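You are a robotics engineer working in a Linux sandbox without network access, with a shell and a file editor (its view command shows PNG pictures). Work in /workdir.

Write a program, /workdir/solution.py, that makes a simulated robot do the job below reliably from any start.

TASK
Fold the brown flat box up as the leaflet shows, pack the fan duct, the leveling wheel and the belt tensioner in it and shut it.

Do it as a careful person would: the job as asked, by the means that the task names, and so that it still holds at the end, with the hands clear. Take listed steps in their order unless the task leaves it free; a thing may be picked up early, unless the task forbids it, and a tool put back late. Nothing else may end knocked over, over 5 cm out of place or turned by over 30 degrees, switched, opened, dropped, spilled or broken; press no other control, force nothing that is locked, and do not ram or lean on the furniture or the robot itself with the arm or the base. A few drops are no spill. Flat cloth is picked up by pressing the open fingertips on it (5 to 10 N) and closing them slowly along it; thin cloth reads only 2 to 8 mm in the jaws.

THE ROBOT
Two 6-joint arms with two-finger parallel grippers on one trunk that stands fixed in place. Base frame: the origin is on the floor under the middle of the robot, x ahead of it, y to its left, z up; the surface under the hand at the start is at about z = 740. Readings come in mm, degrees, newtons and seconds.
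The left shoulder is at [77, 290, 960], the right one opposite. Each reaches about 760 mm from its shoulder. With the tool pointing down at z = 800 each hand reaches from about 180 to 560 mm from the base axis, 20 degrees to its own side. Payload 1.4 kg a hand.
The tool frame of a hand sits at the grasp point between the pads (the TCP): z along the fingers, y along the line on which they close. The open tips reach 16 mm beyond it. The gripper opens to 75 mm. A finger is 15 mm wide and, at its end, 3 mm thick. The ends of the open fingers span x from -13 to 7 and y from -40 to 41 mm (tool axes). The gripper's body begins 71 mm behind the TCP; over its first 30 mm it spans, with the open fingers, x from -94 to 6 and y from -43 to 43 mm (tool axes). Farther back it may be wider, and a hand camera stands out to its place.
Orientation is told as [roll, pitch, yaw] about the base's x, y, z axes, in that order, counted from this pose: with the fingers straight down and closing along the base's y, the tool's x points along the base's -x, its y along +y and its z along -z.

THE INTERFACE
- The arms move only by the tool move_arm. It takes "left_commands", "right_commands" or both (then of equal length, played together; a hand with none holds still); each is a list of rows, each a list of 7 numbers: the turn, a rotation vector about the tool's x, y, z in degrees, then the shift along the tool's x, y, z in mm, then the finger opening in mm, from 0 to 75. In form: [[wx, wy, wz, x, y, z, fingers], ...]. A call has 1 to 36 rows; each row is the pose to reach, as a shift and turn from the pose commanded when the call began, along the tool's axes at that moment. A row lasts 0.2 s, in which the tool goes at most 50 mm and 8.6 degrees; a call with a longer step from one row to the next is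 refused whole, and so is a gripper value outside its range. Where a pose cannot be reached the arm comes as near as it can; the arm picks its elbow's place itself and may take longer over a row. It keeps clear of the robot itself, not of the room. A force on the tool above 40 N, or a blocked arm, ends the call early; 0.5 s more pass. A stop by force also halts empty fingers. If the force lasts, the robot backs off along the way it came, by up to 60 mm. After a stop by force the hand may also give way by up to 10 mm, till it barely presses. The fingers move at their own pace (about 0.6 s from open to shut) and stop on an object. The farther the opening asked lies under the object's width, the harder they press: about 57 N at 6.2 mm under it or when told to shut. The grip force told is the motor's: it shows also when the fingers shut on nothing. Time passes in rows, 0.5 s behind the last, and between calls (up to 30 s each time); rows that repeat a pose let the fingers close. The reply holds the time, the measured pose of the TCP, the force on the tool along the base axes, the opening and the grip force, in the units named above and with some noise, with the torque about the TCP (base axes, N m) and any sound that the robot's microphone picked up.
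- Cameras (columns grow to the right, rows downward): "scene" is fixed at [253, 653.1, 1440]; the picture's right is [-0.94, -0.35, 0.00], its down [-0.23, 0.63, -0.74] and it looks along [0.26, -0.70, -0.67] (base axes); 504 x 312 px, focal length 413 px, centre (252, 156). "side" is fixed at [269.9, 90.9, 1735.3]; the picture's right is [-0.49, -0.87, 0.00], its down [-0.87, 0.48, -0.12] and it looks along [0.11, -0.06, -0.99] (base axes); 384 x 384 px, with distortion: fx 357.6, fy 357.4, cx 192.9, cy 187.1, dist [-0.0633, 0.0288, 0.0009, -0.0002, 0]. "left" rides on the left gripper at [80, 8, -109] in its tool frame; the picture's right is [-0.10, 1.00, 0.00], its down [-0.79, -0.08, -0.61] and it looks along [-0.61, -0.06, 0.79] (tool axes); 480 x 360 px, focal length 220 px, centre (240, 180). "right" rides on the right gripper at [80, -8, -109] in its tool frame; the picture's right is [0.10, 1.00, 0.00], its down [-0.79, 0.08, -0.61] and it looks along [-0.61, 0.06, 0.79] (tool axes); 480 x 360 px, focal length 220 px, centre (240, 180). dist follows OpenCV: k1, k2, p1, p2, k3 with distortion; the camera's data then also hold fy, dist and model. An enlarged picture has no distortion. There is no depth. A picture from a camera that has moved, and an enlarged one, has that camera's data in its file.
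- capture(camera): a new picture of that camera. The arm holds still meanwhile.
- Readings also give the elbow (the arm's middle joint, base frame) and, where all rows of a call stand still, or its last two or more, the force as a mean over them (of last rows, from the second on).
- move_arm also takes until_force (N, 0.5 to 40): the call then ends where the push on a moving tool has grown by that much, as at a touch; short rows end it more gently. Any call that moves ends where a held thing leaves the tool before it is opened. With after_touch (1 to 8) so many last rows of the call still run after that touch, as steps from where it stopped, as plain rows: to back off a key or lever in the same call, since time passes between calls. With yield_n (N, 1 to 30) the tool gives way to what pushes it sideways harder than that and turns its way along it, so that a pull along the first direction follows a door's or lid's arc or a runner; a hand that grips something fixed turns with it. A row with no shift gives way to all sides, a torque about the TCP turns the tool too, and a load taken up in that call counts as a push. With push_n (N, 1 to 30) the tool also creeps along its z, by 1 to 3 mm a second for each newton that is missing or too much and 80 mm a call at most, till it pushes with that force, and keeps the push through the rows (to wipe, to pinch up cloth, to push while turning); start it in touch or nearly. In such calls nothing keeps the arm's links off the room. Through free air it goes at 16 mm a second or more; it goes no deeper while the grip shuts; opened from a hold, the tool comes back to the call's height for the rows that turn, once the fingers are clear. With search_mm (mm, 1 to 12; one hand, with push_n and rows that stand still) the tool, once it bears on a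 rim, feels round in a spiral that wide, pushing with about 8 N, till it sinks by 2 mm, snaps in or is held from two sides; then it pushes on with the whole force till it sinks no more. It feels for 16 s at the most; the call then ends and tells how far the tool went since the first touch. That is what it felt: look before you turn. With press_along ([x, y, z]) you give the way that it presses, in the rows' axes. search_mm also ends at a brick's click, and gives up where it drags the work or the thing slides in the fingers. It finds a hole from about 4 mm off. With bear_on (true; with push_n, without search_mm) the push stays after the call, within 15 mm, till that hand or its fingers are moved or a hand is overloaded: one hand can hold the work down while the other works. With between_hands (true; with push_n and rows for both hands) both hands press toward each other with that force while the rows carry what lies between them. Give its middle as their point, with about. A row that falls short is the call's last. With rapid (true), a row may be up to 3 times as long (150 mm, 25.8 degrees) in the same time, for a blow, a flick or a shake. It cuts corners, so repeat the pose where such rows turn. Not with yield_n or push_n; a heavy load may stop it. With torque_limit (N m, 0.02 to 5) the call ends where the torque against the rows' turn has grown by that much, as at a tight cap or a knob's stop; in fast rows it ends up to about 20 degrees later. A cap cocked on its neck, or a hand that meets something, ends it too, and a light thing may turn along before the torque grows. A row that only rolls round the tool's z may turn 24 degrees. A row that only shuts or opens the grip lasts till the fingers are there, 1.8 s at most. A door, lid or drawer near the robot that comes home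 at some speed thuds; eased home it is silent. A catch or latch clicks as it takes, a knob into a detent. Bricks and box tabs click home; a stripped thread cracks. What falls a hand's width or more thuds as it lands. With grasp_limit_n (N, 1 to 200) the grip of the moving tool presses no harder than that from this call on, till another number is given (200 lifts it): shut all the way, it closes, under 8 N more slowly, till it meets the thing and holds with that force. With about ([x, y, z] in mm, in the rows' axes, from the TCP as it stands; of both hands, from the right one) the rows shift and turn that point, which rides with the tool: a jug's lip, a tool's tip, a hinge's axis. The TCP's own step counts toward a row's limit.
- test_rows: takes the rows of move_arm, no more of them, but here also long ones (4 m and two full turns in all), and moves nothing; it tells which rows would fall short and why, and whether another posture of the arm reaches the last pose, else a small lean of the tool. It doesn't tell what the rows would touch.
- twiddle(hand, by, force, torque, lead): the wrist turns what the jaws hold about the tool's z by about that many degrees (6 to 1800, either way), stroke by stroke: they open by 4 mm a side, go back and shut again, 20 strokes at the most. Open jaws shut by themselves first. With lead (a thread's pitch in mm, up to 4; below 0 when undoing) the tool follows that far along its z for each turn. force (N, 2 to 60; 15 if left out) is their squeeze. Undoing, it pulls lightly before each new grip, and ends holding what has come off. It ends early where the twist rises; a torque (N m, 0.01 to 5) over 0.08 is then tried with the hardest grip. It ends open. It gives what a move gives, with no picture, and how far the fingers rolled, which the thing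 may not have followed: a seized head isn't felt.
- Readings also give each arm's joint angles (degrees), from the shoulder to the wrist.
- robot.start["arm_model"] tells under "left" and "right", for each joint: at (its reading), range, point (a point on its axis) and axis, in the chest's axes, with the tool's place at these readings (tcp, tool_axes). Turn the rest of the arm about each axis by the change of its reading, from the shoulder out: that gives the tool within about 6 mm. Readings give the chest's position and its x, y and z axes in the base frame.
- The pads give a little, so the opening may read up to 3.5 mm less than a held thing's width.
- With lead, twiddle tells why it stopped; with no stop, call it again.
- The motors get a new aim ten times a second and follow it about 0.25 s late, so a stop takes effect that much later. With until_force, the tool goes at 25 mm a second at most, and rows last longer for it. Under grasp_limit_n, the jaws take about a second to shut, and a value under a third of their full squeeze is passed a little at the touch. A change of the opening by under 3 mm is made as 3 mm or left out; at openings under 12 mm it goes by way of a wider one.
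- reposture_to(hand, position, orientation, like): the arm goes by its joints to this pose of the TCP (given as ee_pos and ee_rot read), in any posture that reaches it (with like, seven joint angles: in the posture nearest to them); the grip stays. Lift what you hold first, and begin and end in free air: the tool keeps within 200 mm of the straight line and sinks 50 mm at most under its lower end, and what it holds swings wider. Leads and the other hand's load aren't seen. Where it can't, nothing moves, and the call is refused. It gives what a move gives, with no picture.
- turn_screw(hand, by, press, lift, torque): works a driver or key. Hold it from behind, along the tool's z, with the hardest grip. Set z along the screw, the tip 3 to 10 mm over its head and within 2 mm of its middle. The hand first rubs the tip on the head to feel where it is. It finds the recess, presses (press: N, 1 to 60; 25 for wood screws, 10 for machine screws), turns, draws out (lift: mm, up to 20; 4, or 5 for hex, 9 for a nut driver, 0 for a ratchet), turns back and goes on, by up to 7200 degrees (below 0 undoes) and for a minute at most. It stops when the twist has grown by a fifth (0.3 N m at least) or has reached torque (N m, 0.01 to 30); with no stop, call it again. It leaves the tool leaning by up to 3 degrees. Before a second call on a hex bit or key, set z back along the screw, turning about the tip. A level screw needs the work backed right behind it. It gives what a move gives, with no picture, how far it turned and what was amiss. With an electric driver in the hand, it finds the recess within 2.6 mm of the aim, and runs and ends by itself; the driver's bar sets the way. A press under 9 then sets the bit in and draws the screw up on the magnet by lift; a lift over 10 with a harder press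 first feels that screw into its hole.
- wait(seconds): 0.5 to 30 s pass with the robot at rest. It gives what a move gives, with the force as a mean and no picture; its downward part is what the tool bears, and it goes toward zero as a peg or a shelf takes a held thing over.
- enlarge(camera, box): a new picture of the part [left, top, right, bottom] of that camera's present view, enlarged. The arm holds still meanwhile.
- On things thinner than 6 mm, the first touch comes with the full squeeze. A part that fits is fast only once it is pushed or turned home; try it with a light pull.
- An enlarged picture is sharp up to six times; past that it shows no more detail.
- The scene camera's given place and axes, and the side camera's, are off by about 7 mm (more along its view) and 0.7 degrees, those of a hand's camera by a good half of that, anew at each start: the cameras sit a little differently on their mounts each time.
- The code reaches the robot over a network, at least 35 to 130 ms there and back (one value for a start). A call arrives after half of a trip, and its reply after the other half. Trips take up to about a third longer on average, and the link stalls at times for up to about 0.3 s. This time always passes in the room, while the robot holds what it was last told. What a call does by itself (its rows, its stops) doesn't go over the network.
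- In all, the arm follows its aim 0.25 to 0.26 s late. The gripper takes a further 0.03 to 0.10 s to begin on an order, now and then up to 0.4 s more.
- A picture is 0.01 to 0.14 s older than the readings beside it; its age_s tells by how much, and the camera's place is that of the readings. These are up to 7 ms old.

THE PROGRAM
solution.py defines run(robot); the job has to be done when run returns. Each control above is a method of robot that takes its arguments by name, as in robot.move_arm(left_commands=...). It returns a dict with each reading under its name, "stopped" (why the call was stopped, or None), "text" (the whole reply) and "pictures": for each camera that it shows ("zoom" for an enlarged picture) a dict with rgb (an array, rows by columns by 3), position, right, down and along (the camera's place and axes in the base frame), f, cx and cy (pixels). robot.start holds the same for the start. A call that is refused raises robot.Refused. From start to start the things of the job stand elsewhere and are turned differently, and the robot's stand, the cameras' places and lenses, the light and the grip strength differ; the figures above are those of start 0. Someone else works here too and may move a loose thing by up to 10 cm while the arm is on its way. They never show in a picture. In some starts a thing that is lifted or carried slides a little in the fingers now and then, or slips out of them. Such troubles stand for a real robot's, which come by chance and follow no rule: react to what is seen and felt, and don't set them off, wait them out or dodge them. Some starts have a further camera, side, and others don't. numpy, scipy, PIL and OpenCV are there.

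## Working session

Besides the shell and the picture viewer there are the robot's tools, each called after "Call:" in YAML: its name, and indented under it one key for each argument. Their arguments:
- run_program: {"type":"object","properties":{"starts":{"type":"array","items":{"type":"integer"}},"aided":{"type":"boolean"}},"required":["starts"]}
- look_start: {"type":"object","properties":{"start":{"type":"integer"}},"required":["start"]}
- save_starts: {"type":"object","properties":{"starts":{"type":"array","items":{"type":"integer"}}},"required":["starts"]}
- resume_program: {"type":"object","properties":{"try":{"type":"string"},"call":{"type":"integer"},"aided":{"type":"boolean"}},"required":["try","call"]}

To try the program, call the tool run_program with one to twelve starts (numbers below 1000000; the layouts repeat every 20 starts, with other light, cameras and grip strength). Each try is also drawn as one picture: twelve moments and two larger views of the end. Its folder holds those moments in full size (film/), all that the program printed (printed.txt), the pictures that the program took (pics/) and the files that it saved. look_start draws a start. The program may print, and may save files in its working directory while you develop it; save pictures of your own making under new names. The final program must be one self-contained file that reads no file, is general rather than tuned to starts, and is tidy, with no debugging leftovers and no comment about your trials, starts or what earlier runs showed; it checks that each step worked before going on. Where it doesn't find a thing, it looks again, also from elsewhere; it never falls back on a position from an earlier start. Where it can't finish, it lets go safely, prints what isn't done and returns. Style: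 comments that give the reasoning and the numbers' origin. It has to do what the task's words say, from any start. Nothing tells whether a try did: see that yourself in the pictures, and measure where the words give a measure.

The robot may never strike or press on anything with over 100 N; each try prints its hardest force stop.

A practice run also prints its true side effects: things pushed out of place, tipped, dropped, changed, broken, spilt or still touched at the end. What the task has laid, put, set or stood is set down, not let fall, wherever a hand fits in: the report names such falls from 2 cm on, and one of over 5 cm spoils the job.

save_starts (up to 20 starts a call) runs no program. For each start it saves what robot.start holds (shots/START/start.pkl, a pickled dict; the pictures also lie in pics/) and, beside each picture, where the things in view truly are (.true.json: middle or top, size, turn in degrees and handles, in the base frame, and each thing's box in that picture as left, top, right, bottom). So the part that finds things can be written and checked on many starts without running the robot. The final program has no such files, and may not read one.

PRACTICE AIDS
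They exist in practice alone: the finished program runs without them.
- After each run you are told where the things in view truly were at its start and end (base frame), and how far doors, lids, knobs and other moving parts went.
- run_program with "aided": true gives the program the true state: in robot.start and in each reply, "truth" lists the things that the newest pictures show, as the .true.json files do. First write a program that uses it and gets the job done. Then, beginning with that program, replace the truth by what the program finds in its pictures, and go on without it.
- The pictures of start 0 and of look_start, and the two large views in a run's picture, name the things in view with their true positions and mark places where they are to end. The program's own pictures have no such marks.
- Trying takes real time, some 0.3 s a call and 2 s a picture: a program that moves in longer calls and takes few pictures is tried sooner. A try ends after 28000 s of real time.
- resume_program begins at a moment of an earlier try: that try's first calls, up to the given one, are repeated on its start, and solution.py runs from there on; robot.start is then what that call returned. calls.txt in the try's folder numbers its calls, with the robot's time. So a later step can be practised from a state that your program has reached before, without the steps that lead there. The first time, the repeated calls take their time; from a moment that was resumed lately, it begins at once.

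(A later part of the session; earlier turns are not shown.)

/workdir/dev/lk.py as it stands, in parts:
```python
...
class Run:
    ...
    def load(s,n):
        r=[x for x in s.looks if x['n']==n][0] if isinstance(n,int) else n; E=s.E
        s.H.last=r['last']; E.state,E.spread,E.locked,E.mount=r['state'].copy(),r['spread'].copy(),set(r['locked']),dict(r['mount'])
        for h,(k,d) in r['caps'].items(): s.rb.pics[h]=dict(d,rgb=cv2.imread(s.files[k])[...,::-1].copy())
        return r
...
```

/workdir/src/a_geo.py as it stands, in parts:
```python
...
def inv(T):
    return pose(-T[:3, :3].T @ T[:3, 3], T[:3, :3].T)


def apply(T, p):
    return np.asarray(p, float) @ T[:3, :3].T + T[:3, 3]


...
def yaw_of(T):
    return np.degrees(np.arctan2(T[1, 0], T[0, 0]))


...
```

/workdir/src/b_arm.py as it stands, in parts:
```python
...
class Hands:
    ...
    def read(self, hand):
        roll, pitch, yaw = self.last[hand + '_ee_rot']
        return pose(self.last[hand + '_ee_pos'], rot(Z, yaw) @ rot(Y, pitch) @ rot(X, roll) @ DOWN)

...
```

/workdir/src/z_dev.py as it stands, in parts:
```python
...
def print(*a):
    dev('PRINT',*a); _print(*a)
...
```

```bash
cd /workdir; grep -l "not in the fingers" runs/0[67]*/dev.txt runs/0[67]*/printed.txt 2>/dev/null; for f in $(grep -l "not in the fingers" runs/0[67][0-5]*/dev.txt); do echo $f; grep -B5 "not in the fingers" $f | cut -c1-170; done
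```

```text
runs/060_start20/dev.txt
runs/060_start3/dev.txt
runs/071_start29/dev.txt
runs/071_start36/dev.txt
runs/072_start21/dev.txt
runs/074_start45/dev.txt
runs/075_start70/dev.txt
runs/075_start73/dev.txt
runs/076_start62/dev.txt
runs/077_start62/dev.txt
runs/060_start20/printed.txt
runs/060_start3/printed.txt
runs/071_start29/printed.txt
runs/071_start36/printed.txt
runs/072_start21/printed.txt
runs/074_start45/printed.txt
runs/075_start70/printed.txt
runs/075_start73/printed.txt
runs/076_start62/printed.txt
runs/077_start62/printed.txt
runs/060_start20/dev.txt
270 505 travel:887<pack:1497  R(-289 82 71) g75 F(-0 -6 -2) 
271     PART r leveling wheel (411 -151 744 119) true(412 -148 753 10) inbox(-291 53 4) whole 1
272 508 pack:1505  R(-291 54 10) g75 F(0 1 1) | wheel(328 -171 753 10 0)
273 512 pack:1506  R(-291 53 9) g0 F(0 -1 0) 
274 514 pack:1507  R(-291 56 36) g0 F(0 -0 -2) 
PRINT pack the leveling wheel: the leveling wheel is not in the fingers
runs/060_start3/dev.txt
257 491 travel:887<pack:1497  R(-308 -4 74) g75 F(0 -1 -2) 
258     PART r belt tensioner (485 -154 744 -13) true(485 -148 753 -13) inbox(-316 -16 4) whole 1
259 494 pack:1505  R(-314 -15 11) g75 F(-0 1 2) | tensioner(426 -164 753 13 0)
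260 498 pack:1506  R(-314 -16 9) g0 F(0 0 -1) 
261 499 pack:1507  R(-315 -15 34) g0 F(1 0 0) 
PRINT pack the belt tensioner: the belt tensioner is not in the fingers
runs/071_start29/dev.txt
263 506 travel:904<pack:1553  R(-334 -44 74) g75 F(0 -9 0) 
264     PART r belt tensioner (536 -166 744 -164) true(532 -163 753 16) inbox(-339 -65 4) whole 1
265 509 pack:1561  R(-338 -62 10) g75 F(-0 2 1) | tensioner(503 -160 753 25 0)
266 513 pack:1562  R(-338 -63 8) g0 F(-0 -1 -0) | tensioner(494 -150 753 28 0)
267 514 pack:1563  R(-337 -62 33) g0 F(-0 -6 -2) 
PRINT pack the belt tensioner: the belt tensioner is not in the fingers
runs/071_start36/dev.txt
260 505 travel:904<pack:1553  R(-202 92 75) g75 F(1 -3 1) 
261     PART r fan duct (372 -84 744 19) true(371 -83 753 20) inbox(-209 71 4) whole 1
262 508 pack:1561  R(-210 82 10) g75 F(1 1 1) | duct(393 -62 753 20 0)
263 512 pack:1562  R(-209 80 9) g0 F(0 0 -0) 
264 513 pack:1563  R(-210 82 36) g0 F(-0 1 -1) 
PRINT pack the fan duct: the fan duct is not in the fingers
runs/072_start21/dev.txt
242 458 travel:904<pack:1555  R(-315 37 71) g75 F(0 1 1) 
243     PART r leveling wheel (475 -157 744 1) true(476 -143 753 -36) inbox(-317 -1 4) whole 1
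244 463 pack:1563  R(-317 3 11) g75 F(1 1 0) 
245 467 pack:1564  R(-316 1 11) g0 F(1 1 0) | wheel(494 -140 753 -45 0)
246 468 pack:1565  R(-317 4 35) g0 F(0 1 -4) 
PRINT pack the leveling wheel: the leveling wheel is not in the fingers
runs/074_start45/dev.txt
242 470 travel:904<pack:1558  R(-277 80 69) g75 F(1 -0 -0) 
243     PART r leveling wheel (408 -134 744 5) true(407 -125 753 -14) inbox(-274 51 4) whole 1
244 475 pack:1566  R(-274 52 10) g75 F(-0 2 -1) | wheel(338 -115 753 -21 0)
245 479 pack:1567  R(-274 50 9) g0 F(0 -0 0) 
246 480 pack:1568  R(-274 52 34) g0 F(1 -2 -3) 
PRINT pack the leveling wheel: the leveling wheel is not in the fingers
runs/075_start70/dev.txt
253 496 travel:904<pack:1558  R(-393 -69 72) g75 F(-0 -10 -0) 
254     PART r belt tensioner (586 -213 744 162) true(587 -207 753 -18) inbox(-407 -87 4) whole 1
255 498 pack:1566  R(-406 -86 10) g75 F(0 3 0) | tensioner(497 -183 753 -6 0)
256 502 pack:1567  R(-406 -87 9) g0 F(0 2 0) 
257 503 pack:1568  R(-406 -86 30) g0 F(0 5 -0) 
PRINT pack the belt tensioner: the belt tensioner is not in the fingers
runs/075_start73/dev.txt
249 485 travel:904<pack:1558  R(-316 -28 73) g75 F(0 4 -0) 
250     PART r belt tensioner (514 -160 744 -27) true(515 -159 753 -27) inbox(-331 -36 4) whole 1
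251 487 pack:1566  R(-330 -35 10) g75 F(1 2 2) | tensioner(442 -127 753 -29 0)
252 491 pack:1567  R(-331 -35 9) g0 F(1 1 0) 
253 492 pack:1568  R(-331 -34 33) g0 F(0 2 -2) 
PRINT pack the belt tensioner: the belt tensioner is not in the fingers
```

```bash
cd /workdir; ls runs/076_start62 runs/077_start62; cat runs/076_start62/printed.txt; cut -c1-200 runs/076_start62/dev.txt | grep -vE "let_go|find_box|LOOK" | head -90; sed -n 1,12p runs/077_start62/calls.txt | cut -c1-200
```

```text
runs/076_start62:
calls.txt
ck_15.pkl
ck_16.pkl
ck_17.pkl
ck_18.pkl
dev.txt
film
film.png
log.pkl
pics
printed.txt
solution.py

runs/077_start62:
calls.txt
ck_15.pkl
ck_16.pkl
ck_17.pkl
dev.txt
film
film.png
log.pkl
pics
printed.txt
solution.py
pack the fan duct: the fan duct is not in the fingers
pack the fan duct: the fan duct is not in the fingers
pack the leveling wheel: the leveling wheel is not in the fingers
pack the belt tensioner: the belt tensioner is not in the fingers
== 15 pack the fan duct (call 244)
245 480 dev_go:1786<pack:1557  L(297 -15 220) g75 F(-0 1 -1) 
246 482 dev_go:1786<pack:1558  R(-229 4 74) g75 F(2 -8 -1) 
247     PART r fan duct (461 -70 744 30) true(458 -70 753 29) inbox(-228 -20 4) whole 1
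248 484 dev_go:1786<pack:1566  R(-230 -11 9) g75 F(0 1 -0) 
249 487 dev_go:1786<pack:1567  R(-229 -12 9) g47 F(1 -1 0) | duct(461 -70 754 31 0)
250 488 dev_go:1786<pack:1568  R(-230 -11 31) g47 F(1 -0 -0) | duct(460 -71 775 31 0)
251 491 dev_go:1782<pack:1571  R(-114 29 61) g47 F(2 -4 0) | duct(372 29 801 108 4)
DROP at (-105, 30)
252 495 dev_go:1784<pack:1571  R(-114 29 64) g0 F(-0 -0 1) | duct(370 22 749 75 0)
253 498 dev_go:1786<pack:1571  R(15 34 67) g0 F(-1 1 0) 
PRINT pack the fan duct: the fan duct is not in the fingers
260 512 dev_go:1786<pack:1557  L(298 -13 222) g75 F(-1 -5 3) 
261 514 dev_go:1786<pack:1558  R(-232 12 75) g75 F(0 1 1) 
262     PART r fan duct (373 26 744 74) true(370 22 749 75) inbox(-106 35 4) whole 1
263 516 dev_go:1786<pack:1558  R(-130 50 79) g75 F(-1 3 1) 
264     PART r fan duct (373 29 744 75) true(370 22 749 75) inbox(-104 35 4) whole 1
265 519 dev_go:1786<pack:1566  R(-111 40 11) g75 F(-2 2 1) | duct(430 42 749 57 0)
266 523 dev_go:1786<pack:1567  R(-110 40 10) g0 F(-1 1 1) 
267 524 dev_go:1786<pack:1568  R(-113 40 61) g0 F(0 2 -1) 
PRINT pack the fan duct: the fan duct is not in the fingers
274 538 dev_go:1786<pack:1557  L(300 -15 221) g75 F(0 -5 2) 
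275 541 dev_go:1786<pack:1558  R(-130 51 76) g75 F(-2 4 1) 
276     PART r fan duct (434 51 744 57) true(430 42 749 57) inbox(-103 -30 4) whole 0
277 543 dev_go:1786<pack:1558  R(-121 -6 76) g75 F(1 0 1) 
278     PART r fan duct (435 49 744 57) true(430 42 749 57) inbox(-106 -31 4) whole 1
279 546 dev_go:1786<pack:1566  R(-110 -24 16) g75 F(-1 2 1) | box(370 138 109 0)
280 548 dev_go:1786<pack:1567  R(-111 -24 11) g47 F(1 -2 1) 
281 550 dev_go:1786<pack:1568  R(-113 -23 60) g47 F(-1 2 -2) | duct(430 40 798 57 1)
282 554 dev_go:1786<pack:1571  R(18 37 67) g47 F(-7 10 -0) | duct(329 142 802 108 1)
285 557 dev_go:1786<pack:1575  R(16 34 12) g47 F(-0 1 1) | duct(330 147 753 108 1)
286 560 dev_go:1786<pack:1582  R(15 37 89) g75 F(7 -11 2) 
288     PART r fan duct (332 154 744 108) true(330 147 752 108) inbox(24 34 4) whole 1
== 16 pack the leveling wheel (call 288)
289 564 dev_go:1786<pack:1558  R(-240 -58 66) g75 F(2 -7 -1) 
290     PART r leveling wheel (529 -42 744 60) true(532 -38 753 23) inbox(-226 -89 4) whole 1
291 568 dev_go:1786<pack:1566  R(-226 -88 10) g75 F(-1 3 1) 
292 570 dev_go:1786<pack:1567  R(-226 -89 9) g41 F(-0 -1 0) | wheel(536 -40 753 29 0)
293 572 dev_go:1786<pack:1568  R(-227 -85 31) g40 F(0 -0 -1) | wheel(534 -41 774 28 4)
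294 574 dev_go:1782<pack:1571  R(-127 -68 61) g11 F(1 -7 -0) !!stopped: stopped in row 7 (right hand): the held thing left the tool; the commanded pose is now the measured one | wheel(481 -9 756 52 8)
295 576 dev_go:1786<pack:1571  L(294 -15 222) g75 F(-0 -1 -0) R(-46 -20 62) g0 F(3 -6 -0) 
DROP at (-45, -20)
296 580 dev_go:1784<pack:1571  R(-47 -20 64) g0 F(-1 0 0) 
297 582 dev_go:1786<pack:1571  R(22 -34 68) g0 F(2 -6 2) 
PRINT pack the leveling wheel: the leveling wheel is not in the fingers
306 597 dev_go:1786<pack:1557  L(298 -16 222) g75 F(-1 0 -1) 
307 600 dev_go:1786<pack:1558  R(-232 -54 71) g75 F(-1 8 1) 
308     PART r leveling wheel (484 -3 744 16) true(481 -9 756 52) inbox(-173 -59 4) whole 1
309 604 dev_go:1786<pack:1558  R(-182 -26 70) g75 F(-1 5 1) 
310     PART r leveling wheel (485 -3 744 -139) true(481 -9 756 52) inbox(-173 -60 4) whole 1
311 607 dev_go:1786<pack:1566  R(-173 -59 11) g75 F(-0 0 0) 
312 610 dev_go:1786<pack:1567  R(-173 -60 10) g46 F(0 -0 2) 
313 612 dev_go:1786<pack:1568  R(-174 -58 30) g44 F(0 0 -1) | wheel(478 -10 775 51 4)
314 615 dev_go:1786<pack:1571  R(22 -34 65) g44 F(1 -2 0) | wheel(395 163 804 95 5)
317 618 dev_go:1786<pack:1575  R(22 -33 12) g44 F(-1 1 0) | wheel(394 167 755 95 5)
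318 621 dev_go:1786<pack:1582  R(22 -33 83) g75 F(2 -3 -1) | wheel(394 168 752 94 0)
320     PART r leveling wheel (396 175 744 180) true(394 168 752 94) inbox(21 -33 4) whole 1
== 17 pack the belt tensioner (call 320)
321 625 dev_go:1786<pack:1558  R(-214 -135 62) g75 F(-0 -5 -0) 
322     PART r belt tensioner (603 -8 744 -165) true(605 -7 753 15) inbox(-219 -169 4) whole 1
323 628 dev_go:1786<pack:1566  R(-218 -168 11) g75 F(-1 7 0) 
324 630 dev_go:1786<pack:1567  R(-218 -170 11) g55 F(-0 -0 0) 
325 631 dev_go:1786<pack:1568  R(-220 -166 27) g55 F(2 -12 -2) | tensioner(601 -10 768 15 1)
326 637 dev_go:1782<pack:1571  R(-66 14 57) g55 F(-1 0 -1) | box(354 159 106 0) duct(316 168 752 106 0) wheel(380 186 752 92 0) tensioner(374 78 794 108 2)
DROP at (-62, 10)
327 641 dev_go:1784<pack:1571  R(-62 10 64) g0 F(-1 1 -0) | box(354 159 107 0) tensioner(386 65 749 116 0)
328 642 dev_go:1786<pack:1571  R(-20 -0 67) g0 F(-1 1 0) 
PRINT pack the belt tensioner: the belt tensioner is not in the fingers
336 656 dev_go:1786<move_box:1088  L(-20 -80 78) g40 F(3 3 -0) 
338 659 dev_go:1786<move_box:1088  L(-22 -83 22) g2 F(-0 0 1) | box(356 160 107 0) duct(318 169 752 106 0) wheel(382 187 752 92 0)
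339 661 dev_go:1786<move_box:1088  L(-49 -87 22) g2 F(1 0 -0) | box(369 135 108 0) duct(330 143 753 107 0) wheel(394 163 752 94 0) tensioner(390 55 749 108 0)
340 662 dev_go:1786<move_box:1089  L(-19 -82 82) g30 F(-0 1 -1) 
342 666 dev_go:1786<pack:1557  L(297 -12 218) g75 F(2 -4 1) 
343 670 dev_go:1786<pack:1558  R(-208 -137 66) g75 F(-3 9 0) 
344     PART r belt tensioner None
344     PART r belt tensioner None
345 674 dev_go:1786<pack:1558  R(-276 124 192) g75 F(0 6 -3) 
346     PART r belt tensioner (391 55 744 108) true(390 55 749 108) inbox(-86 5 4) whole 1
347 678 dev_go:1786<pack:1558  R(-110 7 76) g75 F(-3 5 0) 
348     PART r belt tensioner (393 60 744 -71) true(390 55 749 108) inbox(-82 2 4) whole 1
349 681 dev_go:1786<pack:1566  R(-83 1 13) g75 F(-0 1 1) 
350 683 dev_go:1786<pack:1567  R(-83 1 11) g55 F(-0 1 0) | box(368 136 108 0) tensioner(392 56 749 108 0)
351 685 dev_go:1786<pack:1568  R(-85 2 59) g55 F(1 -0 -1) | tensioner(390 55 797 108 1)
352 687 dev_go:1786<pack:1571  R(-20 -2 68) g55 F(2 -5 1) | tensioner(374 117 804 107 0)
355 690 dev_go:1786<pack:1575  R(-20 -1 31) g55 F(-1 -0 5) | tensioner(374 122 771 107 2)
356 692 dev_go:1786<pack:1582  R(-23 -1 87) g75 F(-3 5 -1) | tensioner(379 107 757 107 90)
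358     PART r belt tensioner (378 123 744 -83) true(379 107 757 107) inbox(-21 -1 4) whole 1
== 18 shut the lid (call 358)
359 698 dev_go:1786<shut:1611  R(-58 2 86) g54 F(-0 -1 -1) 
361 702 dev_go:1786<shut:1613  R(-62 1 44) g54 F(-0 3 16) 
1 0.1 s capture
2 2.2 s move_arm
3 2.2 s capture
4 2.3 s capture
5 5.6 s move_arm
6 7.6 s move_arm
7 7.7 s capture
8 7.8 s capture
9 13.2 s capture
10 16.6 s move_arm
11 16.7 s capture
12 16.8 s capture
```

```bash
cd /workdir; cat src/b_arm.py
```

```text
# ---------------------------------------------------------------- the arms

JOINTS = [0, 1, 3, 4, 5, 6]                         # the third joint never moves
STIFFNESS = np.array([75, 75, 75, 13, 12, 12.0])    # N m/rad: measured torque over lag of each joint
ELBOW = 36          # the least bend; with a straighter elbow the hand strays by centimetres from its reading


class Arm:
    """Kinematics of one arm, and the command that makes its soft joints give a wanted force."""

    def __init__(self, start, hand):
        model = start['arm_model'][hand]
        self.chest = pose(start['chest position'], np.array(start['chest axes']).T)
        self.zero = self.latest = np.array(model['at'])[JOINTS]
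        self.range = np.array(model['range'])[JOINTS] + [2, -2]
        self.range[2, 0] = ELBOW
        self.points = np.array(model['point'])[JOINTS]
        self.axes = np.array([unit(model['axis'][j]) for j in JOINTS])
        self.tool = pose(model['tcp'], frame(model['tool_axes'][2], model['tool_axes'][0]))
        self.shoulder = apply(self.chest, self.points[0])

    def forward(self, q):
        """Tool pose and Jacobian (mm and rad per rad) at the joint angles q."""
        T, points, axes = self.chest, [], []
        for point, axis, angle in zip(self.points, self.axes, q - self.zero):
            points.append(apply(T, point))
            axes.append(T[:3, :3] @ axis)
            R = turn(axis * angle)
            T = T @ pose(point - R @ point, R)
        T = T @ self.tool
        return T, np.vstack([np.cross(axes, T[:3, 3] - np.array(points)).T, np.array(axes).T])

    def solve(self, T, q, lever=200.0):
        """Joint angles for the pose T, starting from q, and by how many mm they miss it (a radian counts as lever)."""
        weight = np.array([1, 1, 1, lever, lever, lever])
        for _ in range(60):
            now, J = self.forward(q)
            error = np.r_[T[:3, 3] - now[:3, 3], np.radians(turn_of(T[:3, :3] @ now[:3, :3].T))] * weight
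            J = J * weight[:, None]
            for _ in range(3):      # a joint that would go past its stop is left out, and the others make up for it
                step = np.degrees(np.linalg.solve(J.T @ J + 25 * np.eye(6), J.T @ error))
                J[:, np.where(step < 0, q <= self.range[:, 0], q >= self.range[:, 1])] = 0
            if np.abs(step).max() < 0.01:
                break
            q = np.clip(q + step * min(1, 20 / np.abs(step).max()), self.range[:, 0], self.range[:, 1])
        return q, np.linalg.norm(error)

    def nearest(self, T, q):
        """Like solve; but out of reach the tool leans rather than misses its place."""
        q, miss = self.solve(T, q)
        return (self.solve(T, q, 40.0)[0] if miss > 0.3 else q), miss

    def posture(self, T):
        """Elbow-up joint angles for the pose T, or for the nearest pose that they allow."""
        found = [self.nearest(T, self.latest)]
        if found[0][1] > 0.3:
            wrist = apply(T, [-44, 0, -200]) - self.shoulder
            heading = -np.degrees(np.arctan2(wrist[1], wrist[0]))
            found += [self.nearest(T, np.array([heading, 20, 88, 70, 90, roll])) for roll in (70, -70)]
        self.latest = min(found, key=lambda one: round(one[1] / 3))[0]
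        return self.latest

    def sway(self, q):
        """Shift (mm) and turn (degrees) of the tool for each of its errors.

        They are: a degree in each joint, a mm along each axis at the arm's foot, and a mm and a degree
        along each axis at the tool.
        """
        J = self.forward(q)[1]
        return np.c_[np.r_[np.radians(J[:3]), J[3:]], np.eye(6, 3), np.eye(6)]

    def pushing(self, T, force):
        """The pose to command so that the tool rests at T while its tips push with this force."""
        q = self.posture(T)
        torque = self.forward(q)[1].T @ np.r_[force, np.cross(TIP * T[:3, 2], force)] / 1000
        return self.forward(q + np.degrees(torque / STIFFNESS))[0]


class Hands:
    """Moves both hands through absolute poses and keeps the last readings."""

    def __init__(self, robot):
        self.robot, self.last = robot, robot.start
        self.arm = {h: Arm(robot.start, h) for h in HANDS}
        self.command = {h: (self.read(h), self.gap(h)) for h in HANDS}
        self.adrift = set()     # the hands whose commanded pose is not known exactly
        self.clicks = 0

    def read(self, hand):
        roll, pitch, yaw = self.last[hand + '_ee_rot']
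        return pose(self.last[hand + '_ee_pos'], rot(Z, yaw) @ rot(Y, pitch) @ rot(X, roll) @ DOWN)

    def joints(self, hand):
        return np.array(self.last[hand + '_joint angles'])[JOINTS]

    def gap(self, hand):
        return self.last[hand + '_finger_gap']

    def keep(self, reply):
        self.last = reply
        self.clicks += str(reply.get('heard')).count('click')

    def wait(self, seconds):
        self.keep(self.robot.wait(seconds=seconds))

    def go(self, paths, mm=30.0, deg=7.0, rest=0, resumes=4, **options):
        """Play {hand: [(pose, opening), ...]} together in rows of at most mm and deg, then rest for some rows."""
        reachable = {h: self.within_reach(h, r) for h, r in self.in_steps(paths, mm, deg).items()}
        # Near a straight elbow a short way takes a wide swing of the joints; at over 7 degrees a row the arm sways.
        swings = np.max([swing for _, swing in reachable.values()], axis=0)
        rows = self.in_steps({h: r for h, (r, _) in reachable.items()}, 49, 8.4, np.ceil(swings / 7))
        rows = {h: r + r[-1:] * rest for h, r in rows.items()}
        count = max(map(len, rows.values()))
        for first in range(0, count, 36):
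            commands = {h + '_commands': [self.row(h, *row) for row in r[first:first + 36]] for h, r in rows.items()}
            self.keep(self.robot.move_arm(**commands, **options))
            short = {key.split()[0]: text for key, text in self.last.items() if 'out of reach' in key}
            trouble = self.last['stopped'] or ' '.join(short.values())
            named = re.search(r'row (\d+)', trouble)
            last = min(first + (int(named.group(1)) if named else 36), count) - 1
            self.command.update({h: r[last] for h, r in rows.items()})
            if not trouble:
                continue
            ahead = {h: rows[h][last:] if h in rows else [self.command[h]] for h in HANDS}
            if self.last['stopped']:
                # A stop makes the measured poses the commanded ones, for both hands. Card that slides off a
                # finger gives a stop, too; then the move goes on, and the look after it tells what came of it.
                slight, reset = 'left the tool' in trouble, HANDS
            else:
                slight = all(float(miss) < 9 for miss in re.findall(r'([\d.]+) (?:mm|degrees)', trouble))
                reset = () if slight else short
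            self.adrift.update(short, reset)
            self.command.update({h: (self.read(h), self.command[h][1]) for h in reset})
            if not (slight and resumes):
                raise Snag(trouble)
            return self.go(ahead, mm, deg, 0, resumes - 1, **options)

    def anchor(self, hand):
        """Rows are relative, so a stop or a row that fell short leaves an offset. In free air, this takes it out."""
        if hand in self.adrift:
            T = self.command[hand][0]
            with suppress(self.robot.Refused):
                self.keep(self.robot.reposture_to(
                    hand=hand, position=T[:3, 3].tolist(), like=self.last[hand + '_joint angles'],
                    orientation=Rotation.from_matrix(T[:3, :3] @ DOWN).as_euler('xyz', degrees=True).tolist()))
                self.adrift.remove(hand)

    def in_steps(self, paths, mm, deg, least=None):
        """The paths cut into rows of at most mm and deg, equally many for each hand."""
        count = max(map(len, paths.values()))
        paths = {h: [self.command[h]] + p + p[-1:] * (count - len(p)) for h, p in paths.items()}
        rows = {h: [] for h in paths}
        for i, n in enumerate(np.ones(count) if least is None else least):
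            n = int(max(1, n, *(np.ceil(max(apart(p[i][0], p[i + 1][0]) / [mm, deg])) for p in paths.values())))
            for h, p in paths.items():
                (A, a), (B, b) = p[i:i + 2]
                rows[h] += [(blend(A, B, k / n), a + (b - a) * k / n) for k in range(1, n + 1)]
        return rows

    def within_reach(self, hand, rows):
        """The rows, each moved to the nearest pose that the joints allow; and how far each swings the upper arm."""
        arm, out = self.arm[hand], []
        joints = [arm.nearest(self.command[hand][0], self.joints(hand))[0]]
        for T, gap in rows:
            q, miss = arm.nearest(T, joints[-1])
            out.append((arm.forward(q)[0] if miss > 0.3 else T, gap))
            joints.append(q)
        return out, np.abs(np.diff(joints, axis=0))[:, :3].max(1)

    def row(self, hand, T, gap):
        step = inv(self.command[hand][0]) @ T
        return [float(v) for v in (*turn_of(step[:3, :3]), *step[:3, 3], np.clip(gap, 0, 75))]

    def way_to(self, hand, goal, level):
        """A way up, across at level(x, y) and down to the goal. It is even in the joints, so the wrist unwinds."""
        def raised(T):
            return pose([*T[:2, 3], max(T[2, 3], level(T[:2, 3]))], T[:3, :3])
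        arm, (start, gap) = self.arm[hand], self.command[hand]
        if all(apart(start, goal[0]) < [45, 25]):
            return [goal]
        first, last = arm.solve(start, self.joints(hand))[0], arm.posture(goal[0])
        across = [(raised(arm.forward(first + s * (last - first))[0]), gap + s * (goal[1] - gap))
                  for s in np.linspace(0, 1, 7)[1:-1]]
        return [(raised(start), gap)] + across + [goal]
```

```bash
cd /workdir; cat src/a_geo.py src/c_box.py
```

```text
"""Fold the flat brown mailer box as its leaflet shows, pack three printer parts in it and shut it.

The order is the leaflet's: sides up, ears in, front wall up and over till its tabs click, back wall up, the lid's
wings and flap in, parts in, lid shut. The hand cameras track the box, the angle of each crease and the errors of
the arms all at once; each step is aimed by a look before it, checked by a look after it, and tried again if need be.
Lengths are in mm, angles in degrees and forces in N.
"""
import re
from collections import namedtuple
from contextlib import suppress
from functools import partial

import cv2
import numpy as np
from scipy.optimize import least_squares
from scipy.spatial import ConvexHull
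from scipy.spatial.transform import Rotation

X, Y, Z = np.eye(3)
DOWN = np.diag([-1.0, 1.0, -1.0])       # the tool's axes with the fingers straight down
HANDS = ('left', 'right')
OTHER = {'left': 'right', 'right': 'left'}
SIDE = {'left': 1, 'right': -1}
TABLE = 740.0
TIP = 16.0                              # the fingertips lie this far beyond the TCP


class Snag(Exception):
    """A move was cut short or a thing was not where it should be: let go, look and try again."""


class Trouble(Exception):
    """A step did not work, and trying again did not help."""


# ---------------------------------------------------------------- geometry

def unit(v):
    v = np.asarray(v, float)
    return v / np.linalg.norm(v)


def cos_sin(deg):
    return np.cos(np.radians(deg)), np.sin(np.radians(deg))


def turn(vector):
    """Rotation matrix of a rotation vector in degrees."""
    return cv2.Rodrigues(np.radians(np.asarray(vector, float)))[0]


def rot(axis, deg):
    return turn(unit(axis) * deg)


def turn_of(R):
    """Rotation vector, in degrees, of a rotation matrix."""
    return np.degrees(Rotation.from_matrix(R).as_rotvec())


def pose(p=(0, 0, 0), R=np.eye(3)):
    T = np.eye(4)
    T[:3, :3], T[:3, 3] = R, p
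    return T


def inv(T):
    return pose(-T[:3, :3].T @ T[:3, 3], T[:3, :3].T)


def apply(T, p):
    return np.asarray(p, float) @ T[:3, :3].T + T[:3, 3]


def blend(A, B, s):
    return pose(A[:3, 3] + s * (B[:3, 3] - A[:3, 3]), A[:3, :3] @ turn(s * turn_of(A[:3, :3].T @ B[:3, :3])))


def frame(z, x):
    z = unit(z)
    x = unit(np.asarray(x, float) - z * np.dot(x, z))
    return np.column_stack([x, np.cross(z, x), z])


def on_table(x, y, yaw):
    return pose([x, y, TABLE], rot(Z, yaw))


def yaw_of(T):
    return np.degrees(np.arctan2(T[1, 0], T[0, 0]))


def leaning(toward, deg, yaw=0.0):
    """Tool axes: fingers down and turned by yaw, then the wrist tipped toward a level direction."""
    return rot(np.cross(Z, toward), deg) @ rot(Z, yaw) @ DOWN


def apart(A, B):
    """The mm and the degrees between two poses."""
    step = inv(A) @ B
    return np.array([np.linalg.norm(step[:3, 3]), np.linalg.norm(turn_of(step[:3, :3]))])


def tip_at(tip, R):
    """The tool pose that has the fingertips at this point."""
    return pose(np.asarray(tip, float) - TIP * R[:, 2], R)


def backed(T, mm):
    return T @ pose([0, 0, -mm])




# ---------------------------------------------------------------- the box
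# Box frame: origin on the table under the middle of the bottom, x toward the lid, z up.
# The outlines (mm) were measured in close pictures of the flat blank.

CARD = 3.0
SCOOP = 7.0         # height of a fingertip that slips under a raised edge; any lower, it may jam on the table


def both_halves(half):
    return half + [(x, -y) for x, y in half[::-1]]


def blank():
    """name: (parent, point on the crease, direction from the crease to the free edge, outline)."""
    panels = {
        'bottom': (None, (0, 0), (1, 0), both_halves([(-66.5, 81.5), (66.5, 81.5)])),
        'front wall': ('bottom', (-66.5, 0), (-1, 0), both_halves([(-109.7, 83), (-66.5, 83)])),
        'wall top': ('front wall', (-109.7, 0), (-1, 0), both_halves([(-116.2, 79), (-109.7, 79)])),
        'inner wall': ('wall top', (-116.2, 0), (-1, 0), both_halves(
            [(-158, 28), (-160.5, 28), (-160.5, 61), (-158, 61), (-158, 77), (-116.2, 79)])),
        'back wall': ('bottom', (66.5, 0), (1, 0), both_halves([(66.5, 81.5), (110, 81.5)])),
        'lid': ('back wall', (110, 0), (1, 0), both_halves([(110, 77), (233, 77)])),
        'lid flap': ('lid', (233, 0), (1, 0), both_halves([(233, 71.5), (268, 60)])),
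    }
    for hand, s in zip(HANDS, (1, -1)):
        def mirrored(*points):
            return [(x, s * y) for x, y in points][::s]
        side = hand + ' side'
        panels[side] = ('bottom', (0, s * 81.5), (0, s), mirrored((-63, 81.5), (-63, 125), (63.3, 125), (63.3, 81.5)))
        panels[hand + ' front ear'] = (side, (-63, s * 104), (-1, 0), mirrored(
            (-119.5, 85), (-119.5, 113), (-101.5, 123), (-63, 123), (-63, 85)))
        panels[hand + ' back ear'] = (side, (63.3, s * 104), (1, 0), mirrored(
            (63.3, 85), (63.3, 123), (95, 123), (114, 112), (114, 85)))
        panels[hand + ' lid wing'] = ('lid', (171.5, s * 77), (0, s), mirrored(
            (117, 77), (124, 92), (138, 104), (156, 111.5), (213.5, 111.5), (226, 77)))
    return panels


PANELS = blank()
CREASES = [name for name in PANELS if name != 'bottom']


def crease_frame(name):
    """In the flat blank: origin on the crease, x toward the free edge, z out of the inner face."""
    _, point, out, _ = PANELS[name]
    return pose([*point, CARD / 2], frame(Z, [*out, 0]))


CREASE_FRAME = {name: crease_frame(name) for name in PANELS}


def folded(angles):
    """For each panel, the motion from its place in the flat blank to its place at these angles."""
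    motion = {'bottom': np.eye(4)}
    for name in CREASES:
        C = CREASE_FRAME[name]
        motion[name] = motion[PANELS[name][0]] @ C @ pose(R=turn(-Y * angles.get(name, 0.0))) @ inv(C)
    return motion


def panel_frame(name, angles):
    """The crease frame of a panel, carried along to where the panel stands at these angles."""
    return folded(angles)[name] @ CREASE_FRAME[name]


def bending(crease, angles, panel, r, off, moment):
    """A point r along a panel and off behind it, and the force there that gives the crease this moment (N mm)."""
    point = apply(panel_frame(panel, angles), [r, 0, -off])
    C = panel_frame(crease, angles)
    axis, radius = -C[:3, 1], point - C[:3, 3]
    radius -= axis * (radius @ axis)
    return point, moment * np.cross(axis, radius) / (radius @ radius)


def bearing(crease, angles, panel, edge, r, R, moment):
    """Tip, axes and force of a finger that bends a crease from behind a panel, with its tip r along the panel.

    A finger that stands steeper than the panel bears on the panel's edge instead of with its tip.
    """
    P = panel_frame(panel, angles)
    out, _, inward = -R[:, 2] @ P[:3, :3]
    slope = np.clip(inward / max(out, 0.1) + 0.17, 0, 1)        # 0.17 is the finger's own taper
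    force = bending(crease, angles, panel, np.interp(slope, [0, 0.2], [r, edge]), 0, moment)[1]
    force -= P[:3, 0] * np.linalg.norm(force) * slope * 0.6
    tip = apply(P, [r, 0, -4 - (edge - r) * slope])
    tip[2] = max(tip[2], SCOOP)
    return tip, R, force
```

```bash
cd /workdir; cat src/d_eyes.py
```

```text
# ---------------------------------------------------------------- seeing the box

SLOTS = [[(-63.5, y), (-58.5, y), (-58.5, y + 35), (-63.5, y + 35)] for y in (27, -62)]
BROWN = 0.45            # log(red/blue) of the card, over that of the table, under any light


def solid(points):
    """The planes (outward normal, offset) of the convex body round these points."""
    return np.unique(ConvexHull(points).equations.round(6), axis=0)


def block(x, y, z):
    return [(a, b, c) for a in x for b in y for c in z]


def hand_solids(gap, margin):
    """Fingers, body, camera and wrist in the tool frame, grown by a margin."""
    fingers = [block((-5, 7), (s * gap / 2, s * (gap / 2 + 3)), (TIP,))
               + block((-50, 7), (s * gap / 2, s * (gap / 2 + 9)), (-14,))
               + block((-95, 7), (s * gap / 2, s * (gap / 2 + 28)), (-58, -72)) for s in (1, -1)]
    rest = [block((-95, 7), (-52, 52), (-66, -135)), block((0, 100), (-30, 30), (-89, -135)),
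            block((-86, -2), (-42, 42), (-135, -290))]
    return [solid(part) - [0, 0, 0, margin] for part in fingers + rest]


def moved(planes, T):
    return planes @ inv(T)


def cast(eye, rays, solids):
    """For each ray and solid, how far along the ray it is met (inf where it is missed)."""
    planes = np.vstack(solids)
    firsts = np.cumsum([0] + [len(s) for s in solids[:-1]])
    slope = rays @ planes[:, :3].T + 1e-9
    t = -(planes[:, :3] @ eye + planes[:, 3]) / slope
    enter = np.maximum.reduceat(np.where(slope < 0, t, 0), firsts, axis=1)
    leave = np.minimum.reduceat(np.where(slope > 0, t, np.inf), firsts, axis=1)
    return np.where(enter < leave, enter, np.inf)


def rim_points():
    """Rows of (panel, x, y, outward x, outward y) every 5 mm along all outlines of the blank."""
    rows = []
    outlines = [(k, PANELS[name][3], 1) for k, name in enumerate(PANELS)] + [(0, slot, -1) for slot in SLOTS]
    for k, outline, outward in outlines:
        corners = np.array(outline, float)
        outward *= np.sign(cv2.contourArea(np.float32(corners), True))
        for a, b in zip(corners, np.roll(corners, -1, 0)):
            n = int(round(np.linalg.norm(b - a) / 5 - 0.2))
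            along = unit(b - a)
            rows += [(k, *(a + (b - a) * (i + 0.5) / n), outward * along[1], -outward * along[0]) for i in range(n)]
    return np.array(rows)


RIM = rim_points()
RIM_PANEL = RIM[:, 0].astype(int)
SOLIDS = [solid([(x, y, z) for x, y in PANELS[name][3] for z in (0, CARD)]) for name in PANELS]


def rim_at(angles, inset=0):
    """The rim points, so many mm in from the edges, in the box frame."""
    motions = np.array(list(folded(angles).values()))[RIM_PANEL]
    return (motions[:, :3, :2] @ (RIM[:, 1:3] - inset * RIM[:, 3:])[..., None])[..., 0] + motions[:, :3, 3]


def hangs_on(name, crease):
    return name is not None and (name == crease or hangs_on(PANELS[name][0], crease))


HANGS = np.array([[hangs_on(name, crease) for crease in CREASES] for name in PANELS])


def camera_pose(data):
    return pose(data['position'], frame(data['along'], data['right']))


def table_colour(data):
    """The table's log colour. It fills most of a first picture, and no large thing there is richer in blue."""
    pixels = np.log(cv2.blur(data['rgb'], (5, 5)).reshape(-1, 3) + 6.0)
    return np.median(pixels[pixels[:, 2] > np.percentile(pixels[:, 2], 70)], axis=0)


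class Picture:
    """A hand camera's picture in log colours over the table's, and how the hands stood when it was taken."""

    def __init__(self, data, hand, hands, mount, white):
        self.hand, self.rgb = hand, data['rgb']
        self.f, self.centre = data['f'], np.array([data['cx'], data['cy']]) - 0.5
        self.readings = {h: (camera_pose(data) @ inv(mount) if h == hand else hands.read(h),
                             hands.arm[h].sway(hands.joints(h))) for h in HANDS}
        self.level = np.log(cv2.GaussianBlur(np.float32(self.rgb), (0, 0), 0.6) + 6) - np.float32(white)
        self.light = self.level[..., 1]
        self.brown = self.level[..., 0] - self.level[..., 2]
        balanced = cv2.GaussianBlur(np.exp(self.level), (0, 0), 0.7)
        hue, self.saturation, _ = cv2.split(cv2.cvtColor(balanced, cv2.COLOR_RGB2HSV))
        self.hue = (hue + 60) % 360 - 60
        self.solids = {h: hand_solids(hands.gap(h), 3 if h == hand else 12) for h in HANDS}
        del self.solids[hand][3:]       # a camera sees neither itself nor its wrist

    def project(self, camera, points):
        p = apply(inv(camera), points)
        return self.centre + self.f * p[..., :2] / np.maximum(p[..., 2:], 1), p[..., 2]

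    def rays(self, camera, pixels):
        """Directions through the pixels, of unit length along the camera's axis."""
        return np.c_[(pixels - self.centre) / self.f, np.ones(len(pixels))] @ camera[:3, :3].T

    def ground(self, camera, pixels, height):
        """The points at this height over the table that the pixels show."""
        rays = self.rays(camera, pixels)
        return camera[:3, 3] + rays * (TABLE + height - camera[2, 3]) / np.minimum(rays[:, 2:], -0.01)

    def holds(self, pixels, margin):
        return ((pixels > margin) & (pixels < np.array(self.light.shape[::-1]) - 1 - margin)).all(-1)


def steps_along(image, pixels, normals, reach):
    """By how much the image falls, from 2 pixels before to 2 pixels after, at each half pixel of each normal."""
    way = np.arange(-reach, reach + 0.25, 0.5)[None, :, None] * normals[:, None]
    profiles = sum(cv2.remap(image, np.float32((pixels + aside * normals[:, ::-1] * [1, -1])[:, None] + way), None,
                             cv2.INTER_LINEAR, borderMode=cv2.BORDER_REPLICATE) for aside in (-2, 0, 2))
    kernel = np.float32([[1, 1, 1, 1, 0, -1, -1, -1, -1]]) / 12
    return cv2.filter2D(profiles, -1, kernel, borderType=cv2.BORDER_REPLICATE)


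def edge_offsets(picture, pixels, normals, outline, reach):
    """How far along each normal the nearest fitting edge lies (inf: none within reach).

    The card's outline is a fall in brown; an edge in front of more card is only a change of light.
    """
    if not len(pixels):
        return np.zeros(0)
    brown = steps_along(picture.brown, pixels, normals, reach + 3) / (0.4 * BROWN)
    light = np.abs(steps_along(picture.light, pixels, normals, reach + 3)) / 0.15
    strength = np.where(outline[:, None], brown, light)
    before, here, after = strength[:, 5:-7], strength[:, 6:-6], strength[:, 7:-5]
    places = np.arange(-reach, reach + 0.25, 0.5) + (after - before) / np.maximum(2 * here - before - after, 1e-6) / 4
    places[(here < 1) | (here < before) | (here <= after)] = np.inf
    return places[np.arange(len(places)), np.abs(places).argmin(1)]


def renewed(belief, indices, values, doubts):
    """A belief (state, covariance) in which these entries start afresh."""
    state, spread = belief[0].copy(), belief[1].copy()
    state[indices] = values
    spread[indices] = spread[:, indices] = 0
    spread[indices, indices] = np.square(doubts)
    return state, spread


Fit = namedtuple('Fit', 'score flaws found share surprise belief')


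class Eyes:
    """A Kalman filter on the card's edges in the hand cameras' pictures.

    Its state is the box's place (x, y, yaw), the angle of each crease, and for each hand the errors by which
    it truly lies off its readings (see Arm.sway). So a look also tells how to put a finger where it is meant.
    """
    BOX = np.arange(3)
    ANGLE = {name: 3 + k for k, name in enumerate(CREASES)}
    ERROR = {h: 3 + len(CREASES) + 15 * i + np.arange(15) for i, h in enumerate(HANDS)}

    def __init__(self, robot, hands):
        self.robot, self.hands = robot, hands
        self.state = np.zeros(self.ERROR['right'][-1] + 1)
        self.spread = np.diag(np.r_[[0.3] * (3 + len(CREASES)), [1, 1, 1.5, 4, 3, 3, 10, 8, 5, *[0.5] * 6] * 2] ** 2)
        self.locked, self.pictures = set(), []
        first = robot.start['pictures']
        self.white = {h: table_colour(first[h]) for h in HANDS}
        self.given_mount = {h: inv(hands.read(h)) @ camera_pose(first[h]) for h in HANDS}
        self.mount = dict(self.given_mount)
        for h in HANDS:
            # Where the hands start, their errors all but cancel at the TCP (to some 4 mm).
            own, shift = np.ix_(self.ERROR[h], self.ERROR[h]), hands.arm[h].sway(hands.joints(h))[:3]
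            self.spread[own] = np.linalg.inv(np.linalg.inv(self.spread[own]) + shift.T @ shift / 4 ** 2)

    def box(self):
        return on_table(*self.state[self.BOX])

    def angles(self):
        return {name: self.state[k] for name, k in self.ANGLE.items()}

    def expect(self, indices, values, doubts):
        self.state, self.spread = renewed((self.state, self.spread), indices, values, doubts)

    def lock(self, angles):
        """These creases keep these angles from now on."""
        self.expect([self.ANGLE[name] for name in angles], list(angles.values()), 1)
        self.locked = set(angles)

    def true(self, hand, reading, state):
        T, sway = reading
        error = sway @ state[self.ERROR[hand]]
        return pose(T[:3, 3] + error[:3], turn(error[3:]) @ T[:3, :3])

    def tool(self, hand):
        """Where the tool truly is."""
        return self.true(hand, (self.hands.read(hand), self.hands.arm[hand].sway(self.hands.joints(hand))), self.state)

    def reading_for(self, hand, T):
        """What the arm must read for the tool to be truly at T."""
        arm, reading = self.hands.arm[hand], T
        for _ in range(2):
            error = arm.sway(arm.posture(reading)) @ self.state[self.ERROR[hand]]
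            reading = pose(T[:3, 3] - error[:3], turn(-error[3:]) @ T[:3, :3])
        return reading

    def camera(self, picture, state):
        return self.true(picture.hand, picture.readings[picture.hand], state) @ self.mount[picture.hand]

    def hands_in(self, picture, state):
        return [moved(s, self.true(h, picture.readings[h], state)) for h in HANDS for s in picture.solids[h]]

    def snap(self, *hands):
        self.pictures = [Picture(self.robot.capture(camera=h)['pictures'][h], h, self.hands, self.given_mount[h],
                                 self.white[h]) for h in hands]
        return self.pictures

    def calibrate(self, pictures):
        """Shift a camera on its mount so that the wide open fingertips lie where it shows them.

        This needs a bright background, so each pixel is the brightest of several views. Tells whether it had one.
        """
        picture, green = pictures[0], np.max([p.rgb[..., 1] for p in pictures], axis=0)
        mount, tips, seen = self.given_mount[picture.hand], np.array([[6, s * 39.4, 15.5] for s in (1, -1)]), []
        for left, top in np.int32(picture.project(mount, tips)[0]) - 25:
            window = cv2.resize(green[top:top + 50, left:left + 50], None, fx=4, fy=4, interpolation=cv2.INTER_CUBIC)
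            dark = window < np.mean(np.percentile(window, (3, 60)))
            labels = cv2.connectedComponents(np.uint8(dark))[1]
            rows, columns = np.nonzero(labels == np.argmax(np.bincount(labels[-1], dark[-1])))
            if np.ptp(columns[rows < rows.min() + 20]) > 44:        # 5 pixels from its end a finger is 8 wide
                return False
            seen.append([left + (columns[rows < rows.min() + 8].mean() + 0.5) / 4 - 0.5, top + rows.min() / 4 - 0.5])

        def misfit(shift):
            return np.r_[(picture.project(pose(shift) @ mount, tips)[0] - seen).ravel(), shift / 8]
        found = least_squares(misfit, np.zeros(3))
        if found.cost < 5:
            self.mount[picture.hand] = pose(found.x) @ mount
        return found.cost < 5

    def edges(self, picture, state):
        """The card's edges that the picture should show.

        Gives their pixels and normals, whether they are outline, and how each entry of the state shifts them.
        """
        box, camera = on_table(*state[self.BOX]), self.camera(picture, state)
        motions = np.array([box @ M for M in folded({name: state[k] for name, k in self.ANGLE.items()}).values()])
        M = motions[RIM_PANEL]
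        middle = (M[:, :3, :2] @ RIM[:, 1:3, None])[..., 0] + M[:, :3, 3] + M[:, :3, 2] * CARD / 2
        pixels, depth = picture.project(camera, middle)
        keep = picture.holds(pixels, 5) & (depth > 30)
        rim, panel, M, middle = RIM[keep], RIM_PANEL[keep], M[keep], middle[keep]
        outward = (M[:, :3, :2] @ rim[:, 3:, None])[..., 0]
        # The plane through the eye and the edge; its normal points off the card.
        across = np.cross(middle - camera[:3, 3], np.cross(M[:, :3, 2], outward))
        across *= np.sign(np.sum(across * outward, 1, keepdims=True) + 1e-9)
        across /= np.linalg.norm(across @ camera[:3, :2], axis=1, keepdims=True)
        normals = across @ camera[:3, :2]
        # Of the card's two faces, the one that stands out farther makes the edge.
        points = middle + M[:, :3, 2] * CARD / 2 * np.sign(np.sum(across * M[:, :3, 2], 1, keepdims=True))
        pixels, depth = picture.project(camera, points)
        card = [moved(s, T) for s, T in zip(SOLIDS, motions)]
        met = cast(camera[:3, 3], picture.rays(camera, pixels + 2.5 * normals), card + self.hands_in(picture, state))
        met[np.arange(len(panel)), panel] = np.inf
        behind = met[:, :len(card)].min(1) - depth
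        keep = np.isinf(met[:, len(card):]).all(1) & (behind > 10)
        panel, points, across = panel[keep], points[keep], across[keep] * picture.f / depth[keep, None]

        def twist(T):
            return np.radians(np.cross(points - T[:3, 3], across))
        slopes = np.zeros((len(points), len(state)))
        slopes[:, self.BOX] = np.c_[across[:, :2], twist(box)[:, 2]]
        for k, name in enumerate(CREASES):
            C = motions[k + 1] @ CREASE_FRAME[name]
            slopes[:, self.ANGLE[name]] = HANGS[panel, k] * (twist(C) @ -C[:3, 1])
        reading = picture.readings[picture.hand]
        tool = self.true(picture.hand, reading, state)
        slopes[:, self.ERROR[picture.hand]] = -np.c_[across, twist(tool)] @ reading[1]
        return pixels[keep], normals[keep], np.isinf(behind[keep]), slopes

    def fit(self, pictures, belief):
        """Gauss-Newton steps from a belief, with a narrowing search (pixels) for the edges."""
        state, prior = belief[0], np.linalg.inv(belief[1])
        for reach in (30, 24, 18, 12, 8, 6, 4, 3, 3):
            weight, pull, hits, kinds = prior.copy(), prior @ (belief[0] - state), [], []
            for picture in pictures:
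                pixels, normals, outline, slopes = self.edges(picture, state)
                off = np.minimum(edge_offsets(picture, pixels, normals, outline, reach), 999)
                # Inner edges are easily mistaken for one another, so they count little and only at the end.
                trust = np.where(outline, 1, 0.25 * (reach <= 4)) / (3 + reach ** 2 / 10)
                w = trust / (1 + (2.5 * off / reach) ** 2) ** 2
                weight += (slopes.T * w) @ slopes
                pull += slopes.T @ (w * off)
                hits, kinds = np.r_[hits, np.abs(off) < 2], np.r_[kinds, outline]
            state = state + np.linalg.solve(weight, pull)
        surprise = (state - belief[0]) @ prior @ (state - belief[0])
        score = np.sum(np.where(kinds, 2 * hits - 1, 0.75 * hits - 0.25)) - surprise / 4
        flaws = np.sum(np.where(hits, -0.3, np.where(kinds, 1, 0.4))) + surprise / 2
        found = hits @ kinds
        return Fit(score, flaws, found, found / max(kinds.sum(), 1), surprise, (state, np.linalg.inv(weight)))

    def best_fit(self, pictures, belief, cases):
        """The fit of the case with the fewest flaws. The first case is the likeliest, so it has a start of five."""
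        fits = [self.fit(pictures, renewed(belief, [self.ANGLE[name] for name in case], list(case.values()), 8))
                for case in cases]
        return min(fits, key=lambda fit: fit.flaws - 5 * (fit is fits[0]))

    def search(self, pictures, angles, mm, deg):
        """The places within mm and deg of the last where most card falls on brown and least on the table."""
        spots = rim_at(angles, 8)[::6]
        steps = np.arange(-mm, mm + 1, 12)
        grid = np.array([(*(self.state[:2] + [a, b]), TABLE) for a in steps for b in steps])
        yaws = self.state[2] + np.arange(-deg, deg, 6)
        votes = np.zeros((len(yaws), len(grid)))
        for picture in pictures:
            card = (picture.brown > BROWN / 2) & (picture.light > -1.2)
            ballot = np.pad(np.where(card, 1, np.where(picture.light > -0.5, -3, 0)), 1)
            camera = self.camera(picture, self.state)
            for k, yaw in enumerate(yaws):
                pixels = picture.project(camera, grid[:, None] + spots @ rot(Z, yaw).T)[0] + 1.5
                column, row = np.clip(pixels, 0, np.array(ballot.shape[::-1]) - 1).astype(int).transpose(2, 0, 1)
                votes[k] += ballot[row, column].sum(1)
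        places = []
        for _ in range(4):
            k, i = np.unravel_index(votes.argmax(), votes.shape)
            places.append([*grid[i, :2], yaws[k]])
            alike = np.abs((yaws - yaws[k] + 180) % 360 - 180) < deg / 4
            votes[np.ix_(alike, np.linalg.norm(grid - grid[i], axis=1) < mm / 3)] = -np.inf
        return places

    def look(self, hands, cases=({},), slack=1.0, stray=(132, 48)):
        """Take pictures and bring the state up to date; tells whether they show the box.

        cases are the angles that the creases just worked on may have, the likeliest first. slack is how far
        (mm) the box may have slid under the hands, and stray how far (mm, degrees) it is sought if it is gone.
        """
        pictures = self.snap(*hands)
        drift = np.zeros(len(self.state))
        drift[self.BOX] = slack, slack, slack / 2.5
        for name, k in self.ANGLE.items():
            drift[k] = 0 if name in self.locked else 0.2 + 0.015 * abs(self.state[k])     # folded card creeps
        for h in hands:
            # The errors at the tool come of play and load, and half of them are new at each pose.
            passing = self.ERROR[h][9:]
            self.state[passing] /= 2
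            self.spread[passing] /= 2
            self.spread[:, passing] /= 2
            drift[passing] = np.repeat([2.2, 0.45], 3) * (1 + np.linalg.norm(self.hands.last[h + '_force']) / 15)
        self.spread += np.diag(drift ** 2)
        belief = self.state, self.spread
        best = self.best_fit(pictures, belief, cases)
        if best.share < 0.75 or best.found < 25 or best.surprise > 40:
            places = [self.state[self.BOX]] + self.search(pictures, {**self.angles(), **cases[0]}, *stray)
            others = [self.best_fit(pictures, renewed(belief, self.BOX, place, [15, 15, 6]), cases) for place in places]
            other = max(others, key=lambda fit: fit.score)
            best = other if other.score > best.score + 5 else best
        if best.share < 0.6 or best.found < 25:
            return False
        self.state, self.spread = best.belief
        return True
```

```bash
cd /workdir; cat > dev/berths.py <<'E'
import pickle,glob,sys,numpy as np
exec(open('src/a_geo.py').read())
np.set_printoptions(precision=1,suppress=True)
out={}
for pat in sys.argv[1:]:
  for d in sorted(glob.glob('runs/%s/ck_18.pkl'%pat)):
    ck=pickle.load(open(d,'rb')); s=ck['spy']
    for k in ('fan duct','leveling wheel','belt tensioner'):
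        t=s['things'][k]; p=apply(inv(s['box']),t['centre'])
        out.setdefault(k,[]).append([*p[:2],(t['yaw']+90-yaw_of(s['box'])+90)%180-90,t['tilt']])
for k,v in out.items():
    v=np.array(v); print(k,len(v),'mean',v.mean(0),'sd',v.std(0),'min',v.min(0),'max',v.max(0))
E
python3 dev/berths.py '07[1245]_*'
```

```text
fan duct 43 mean [24.5 35.1  0.   0. ] sd [1.8 1.1 0.7 0. ] min [20.6 32.8 -1.   0. ] max [28.8 37.7  1.   0. ]
leveling wheel 43 mean [ 26.  -35.3 -52.6   0. ] sd [ 2.3  1.7 25.8  0. ] min [ 21.1 -40.8 -83.    0. ] max [ 35.1 -32.1  86.    0. ]
belt tensioner 43 mean [-18.7  -0.3  -0.3   0. ] sd [1.9 1.2 0.9 0. ] min [-22.1  -3.   -2.    0. ] max [-12.    3.4   3.    0. ]
```

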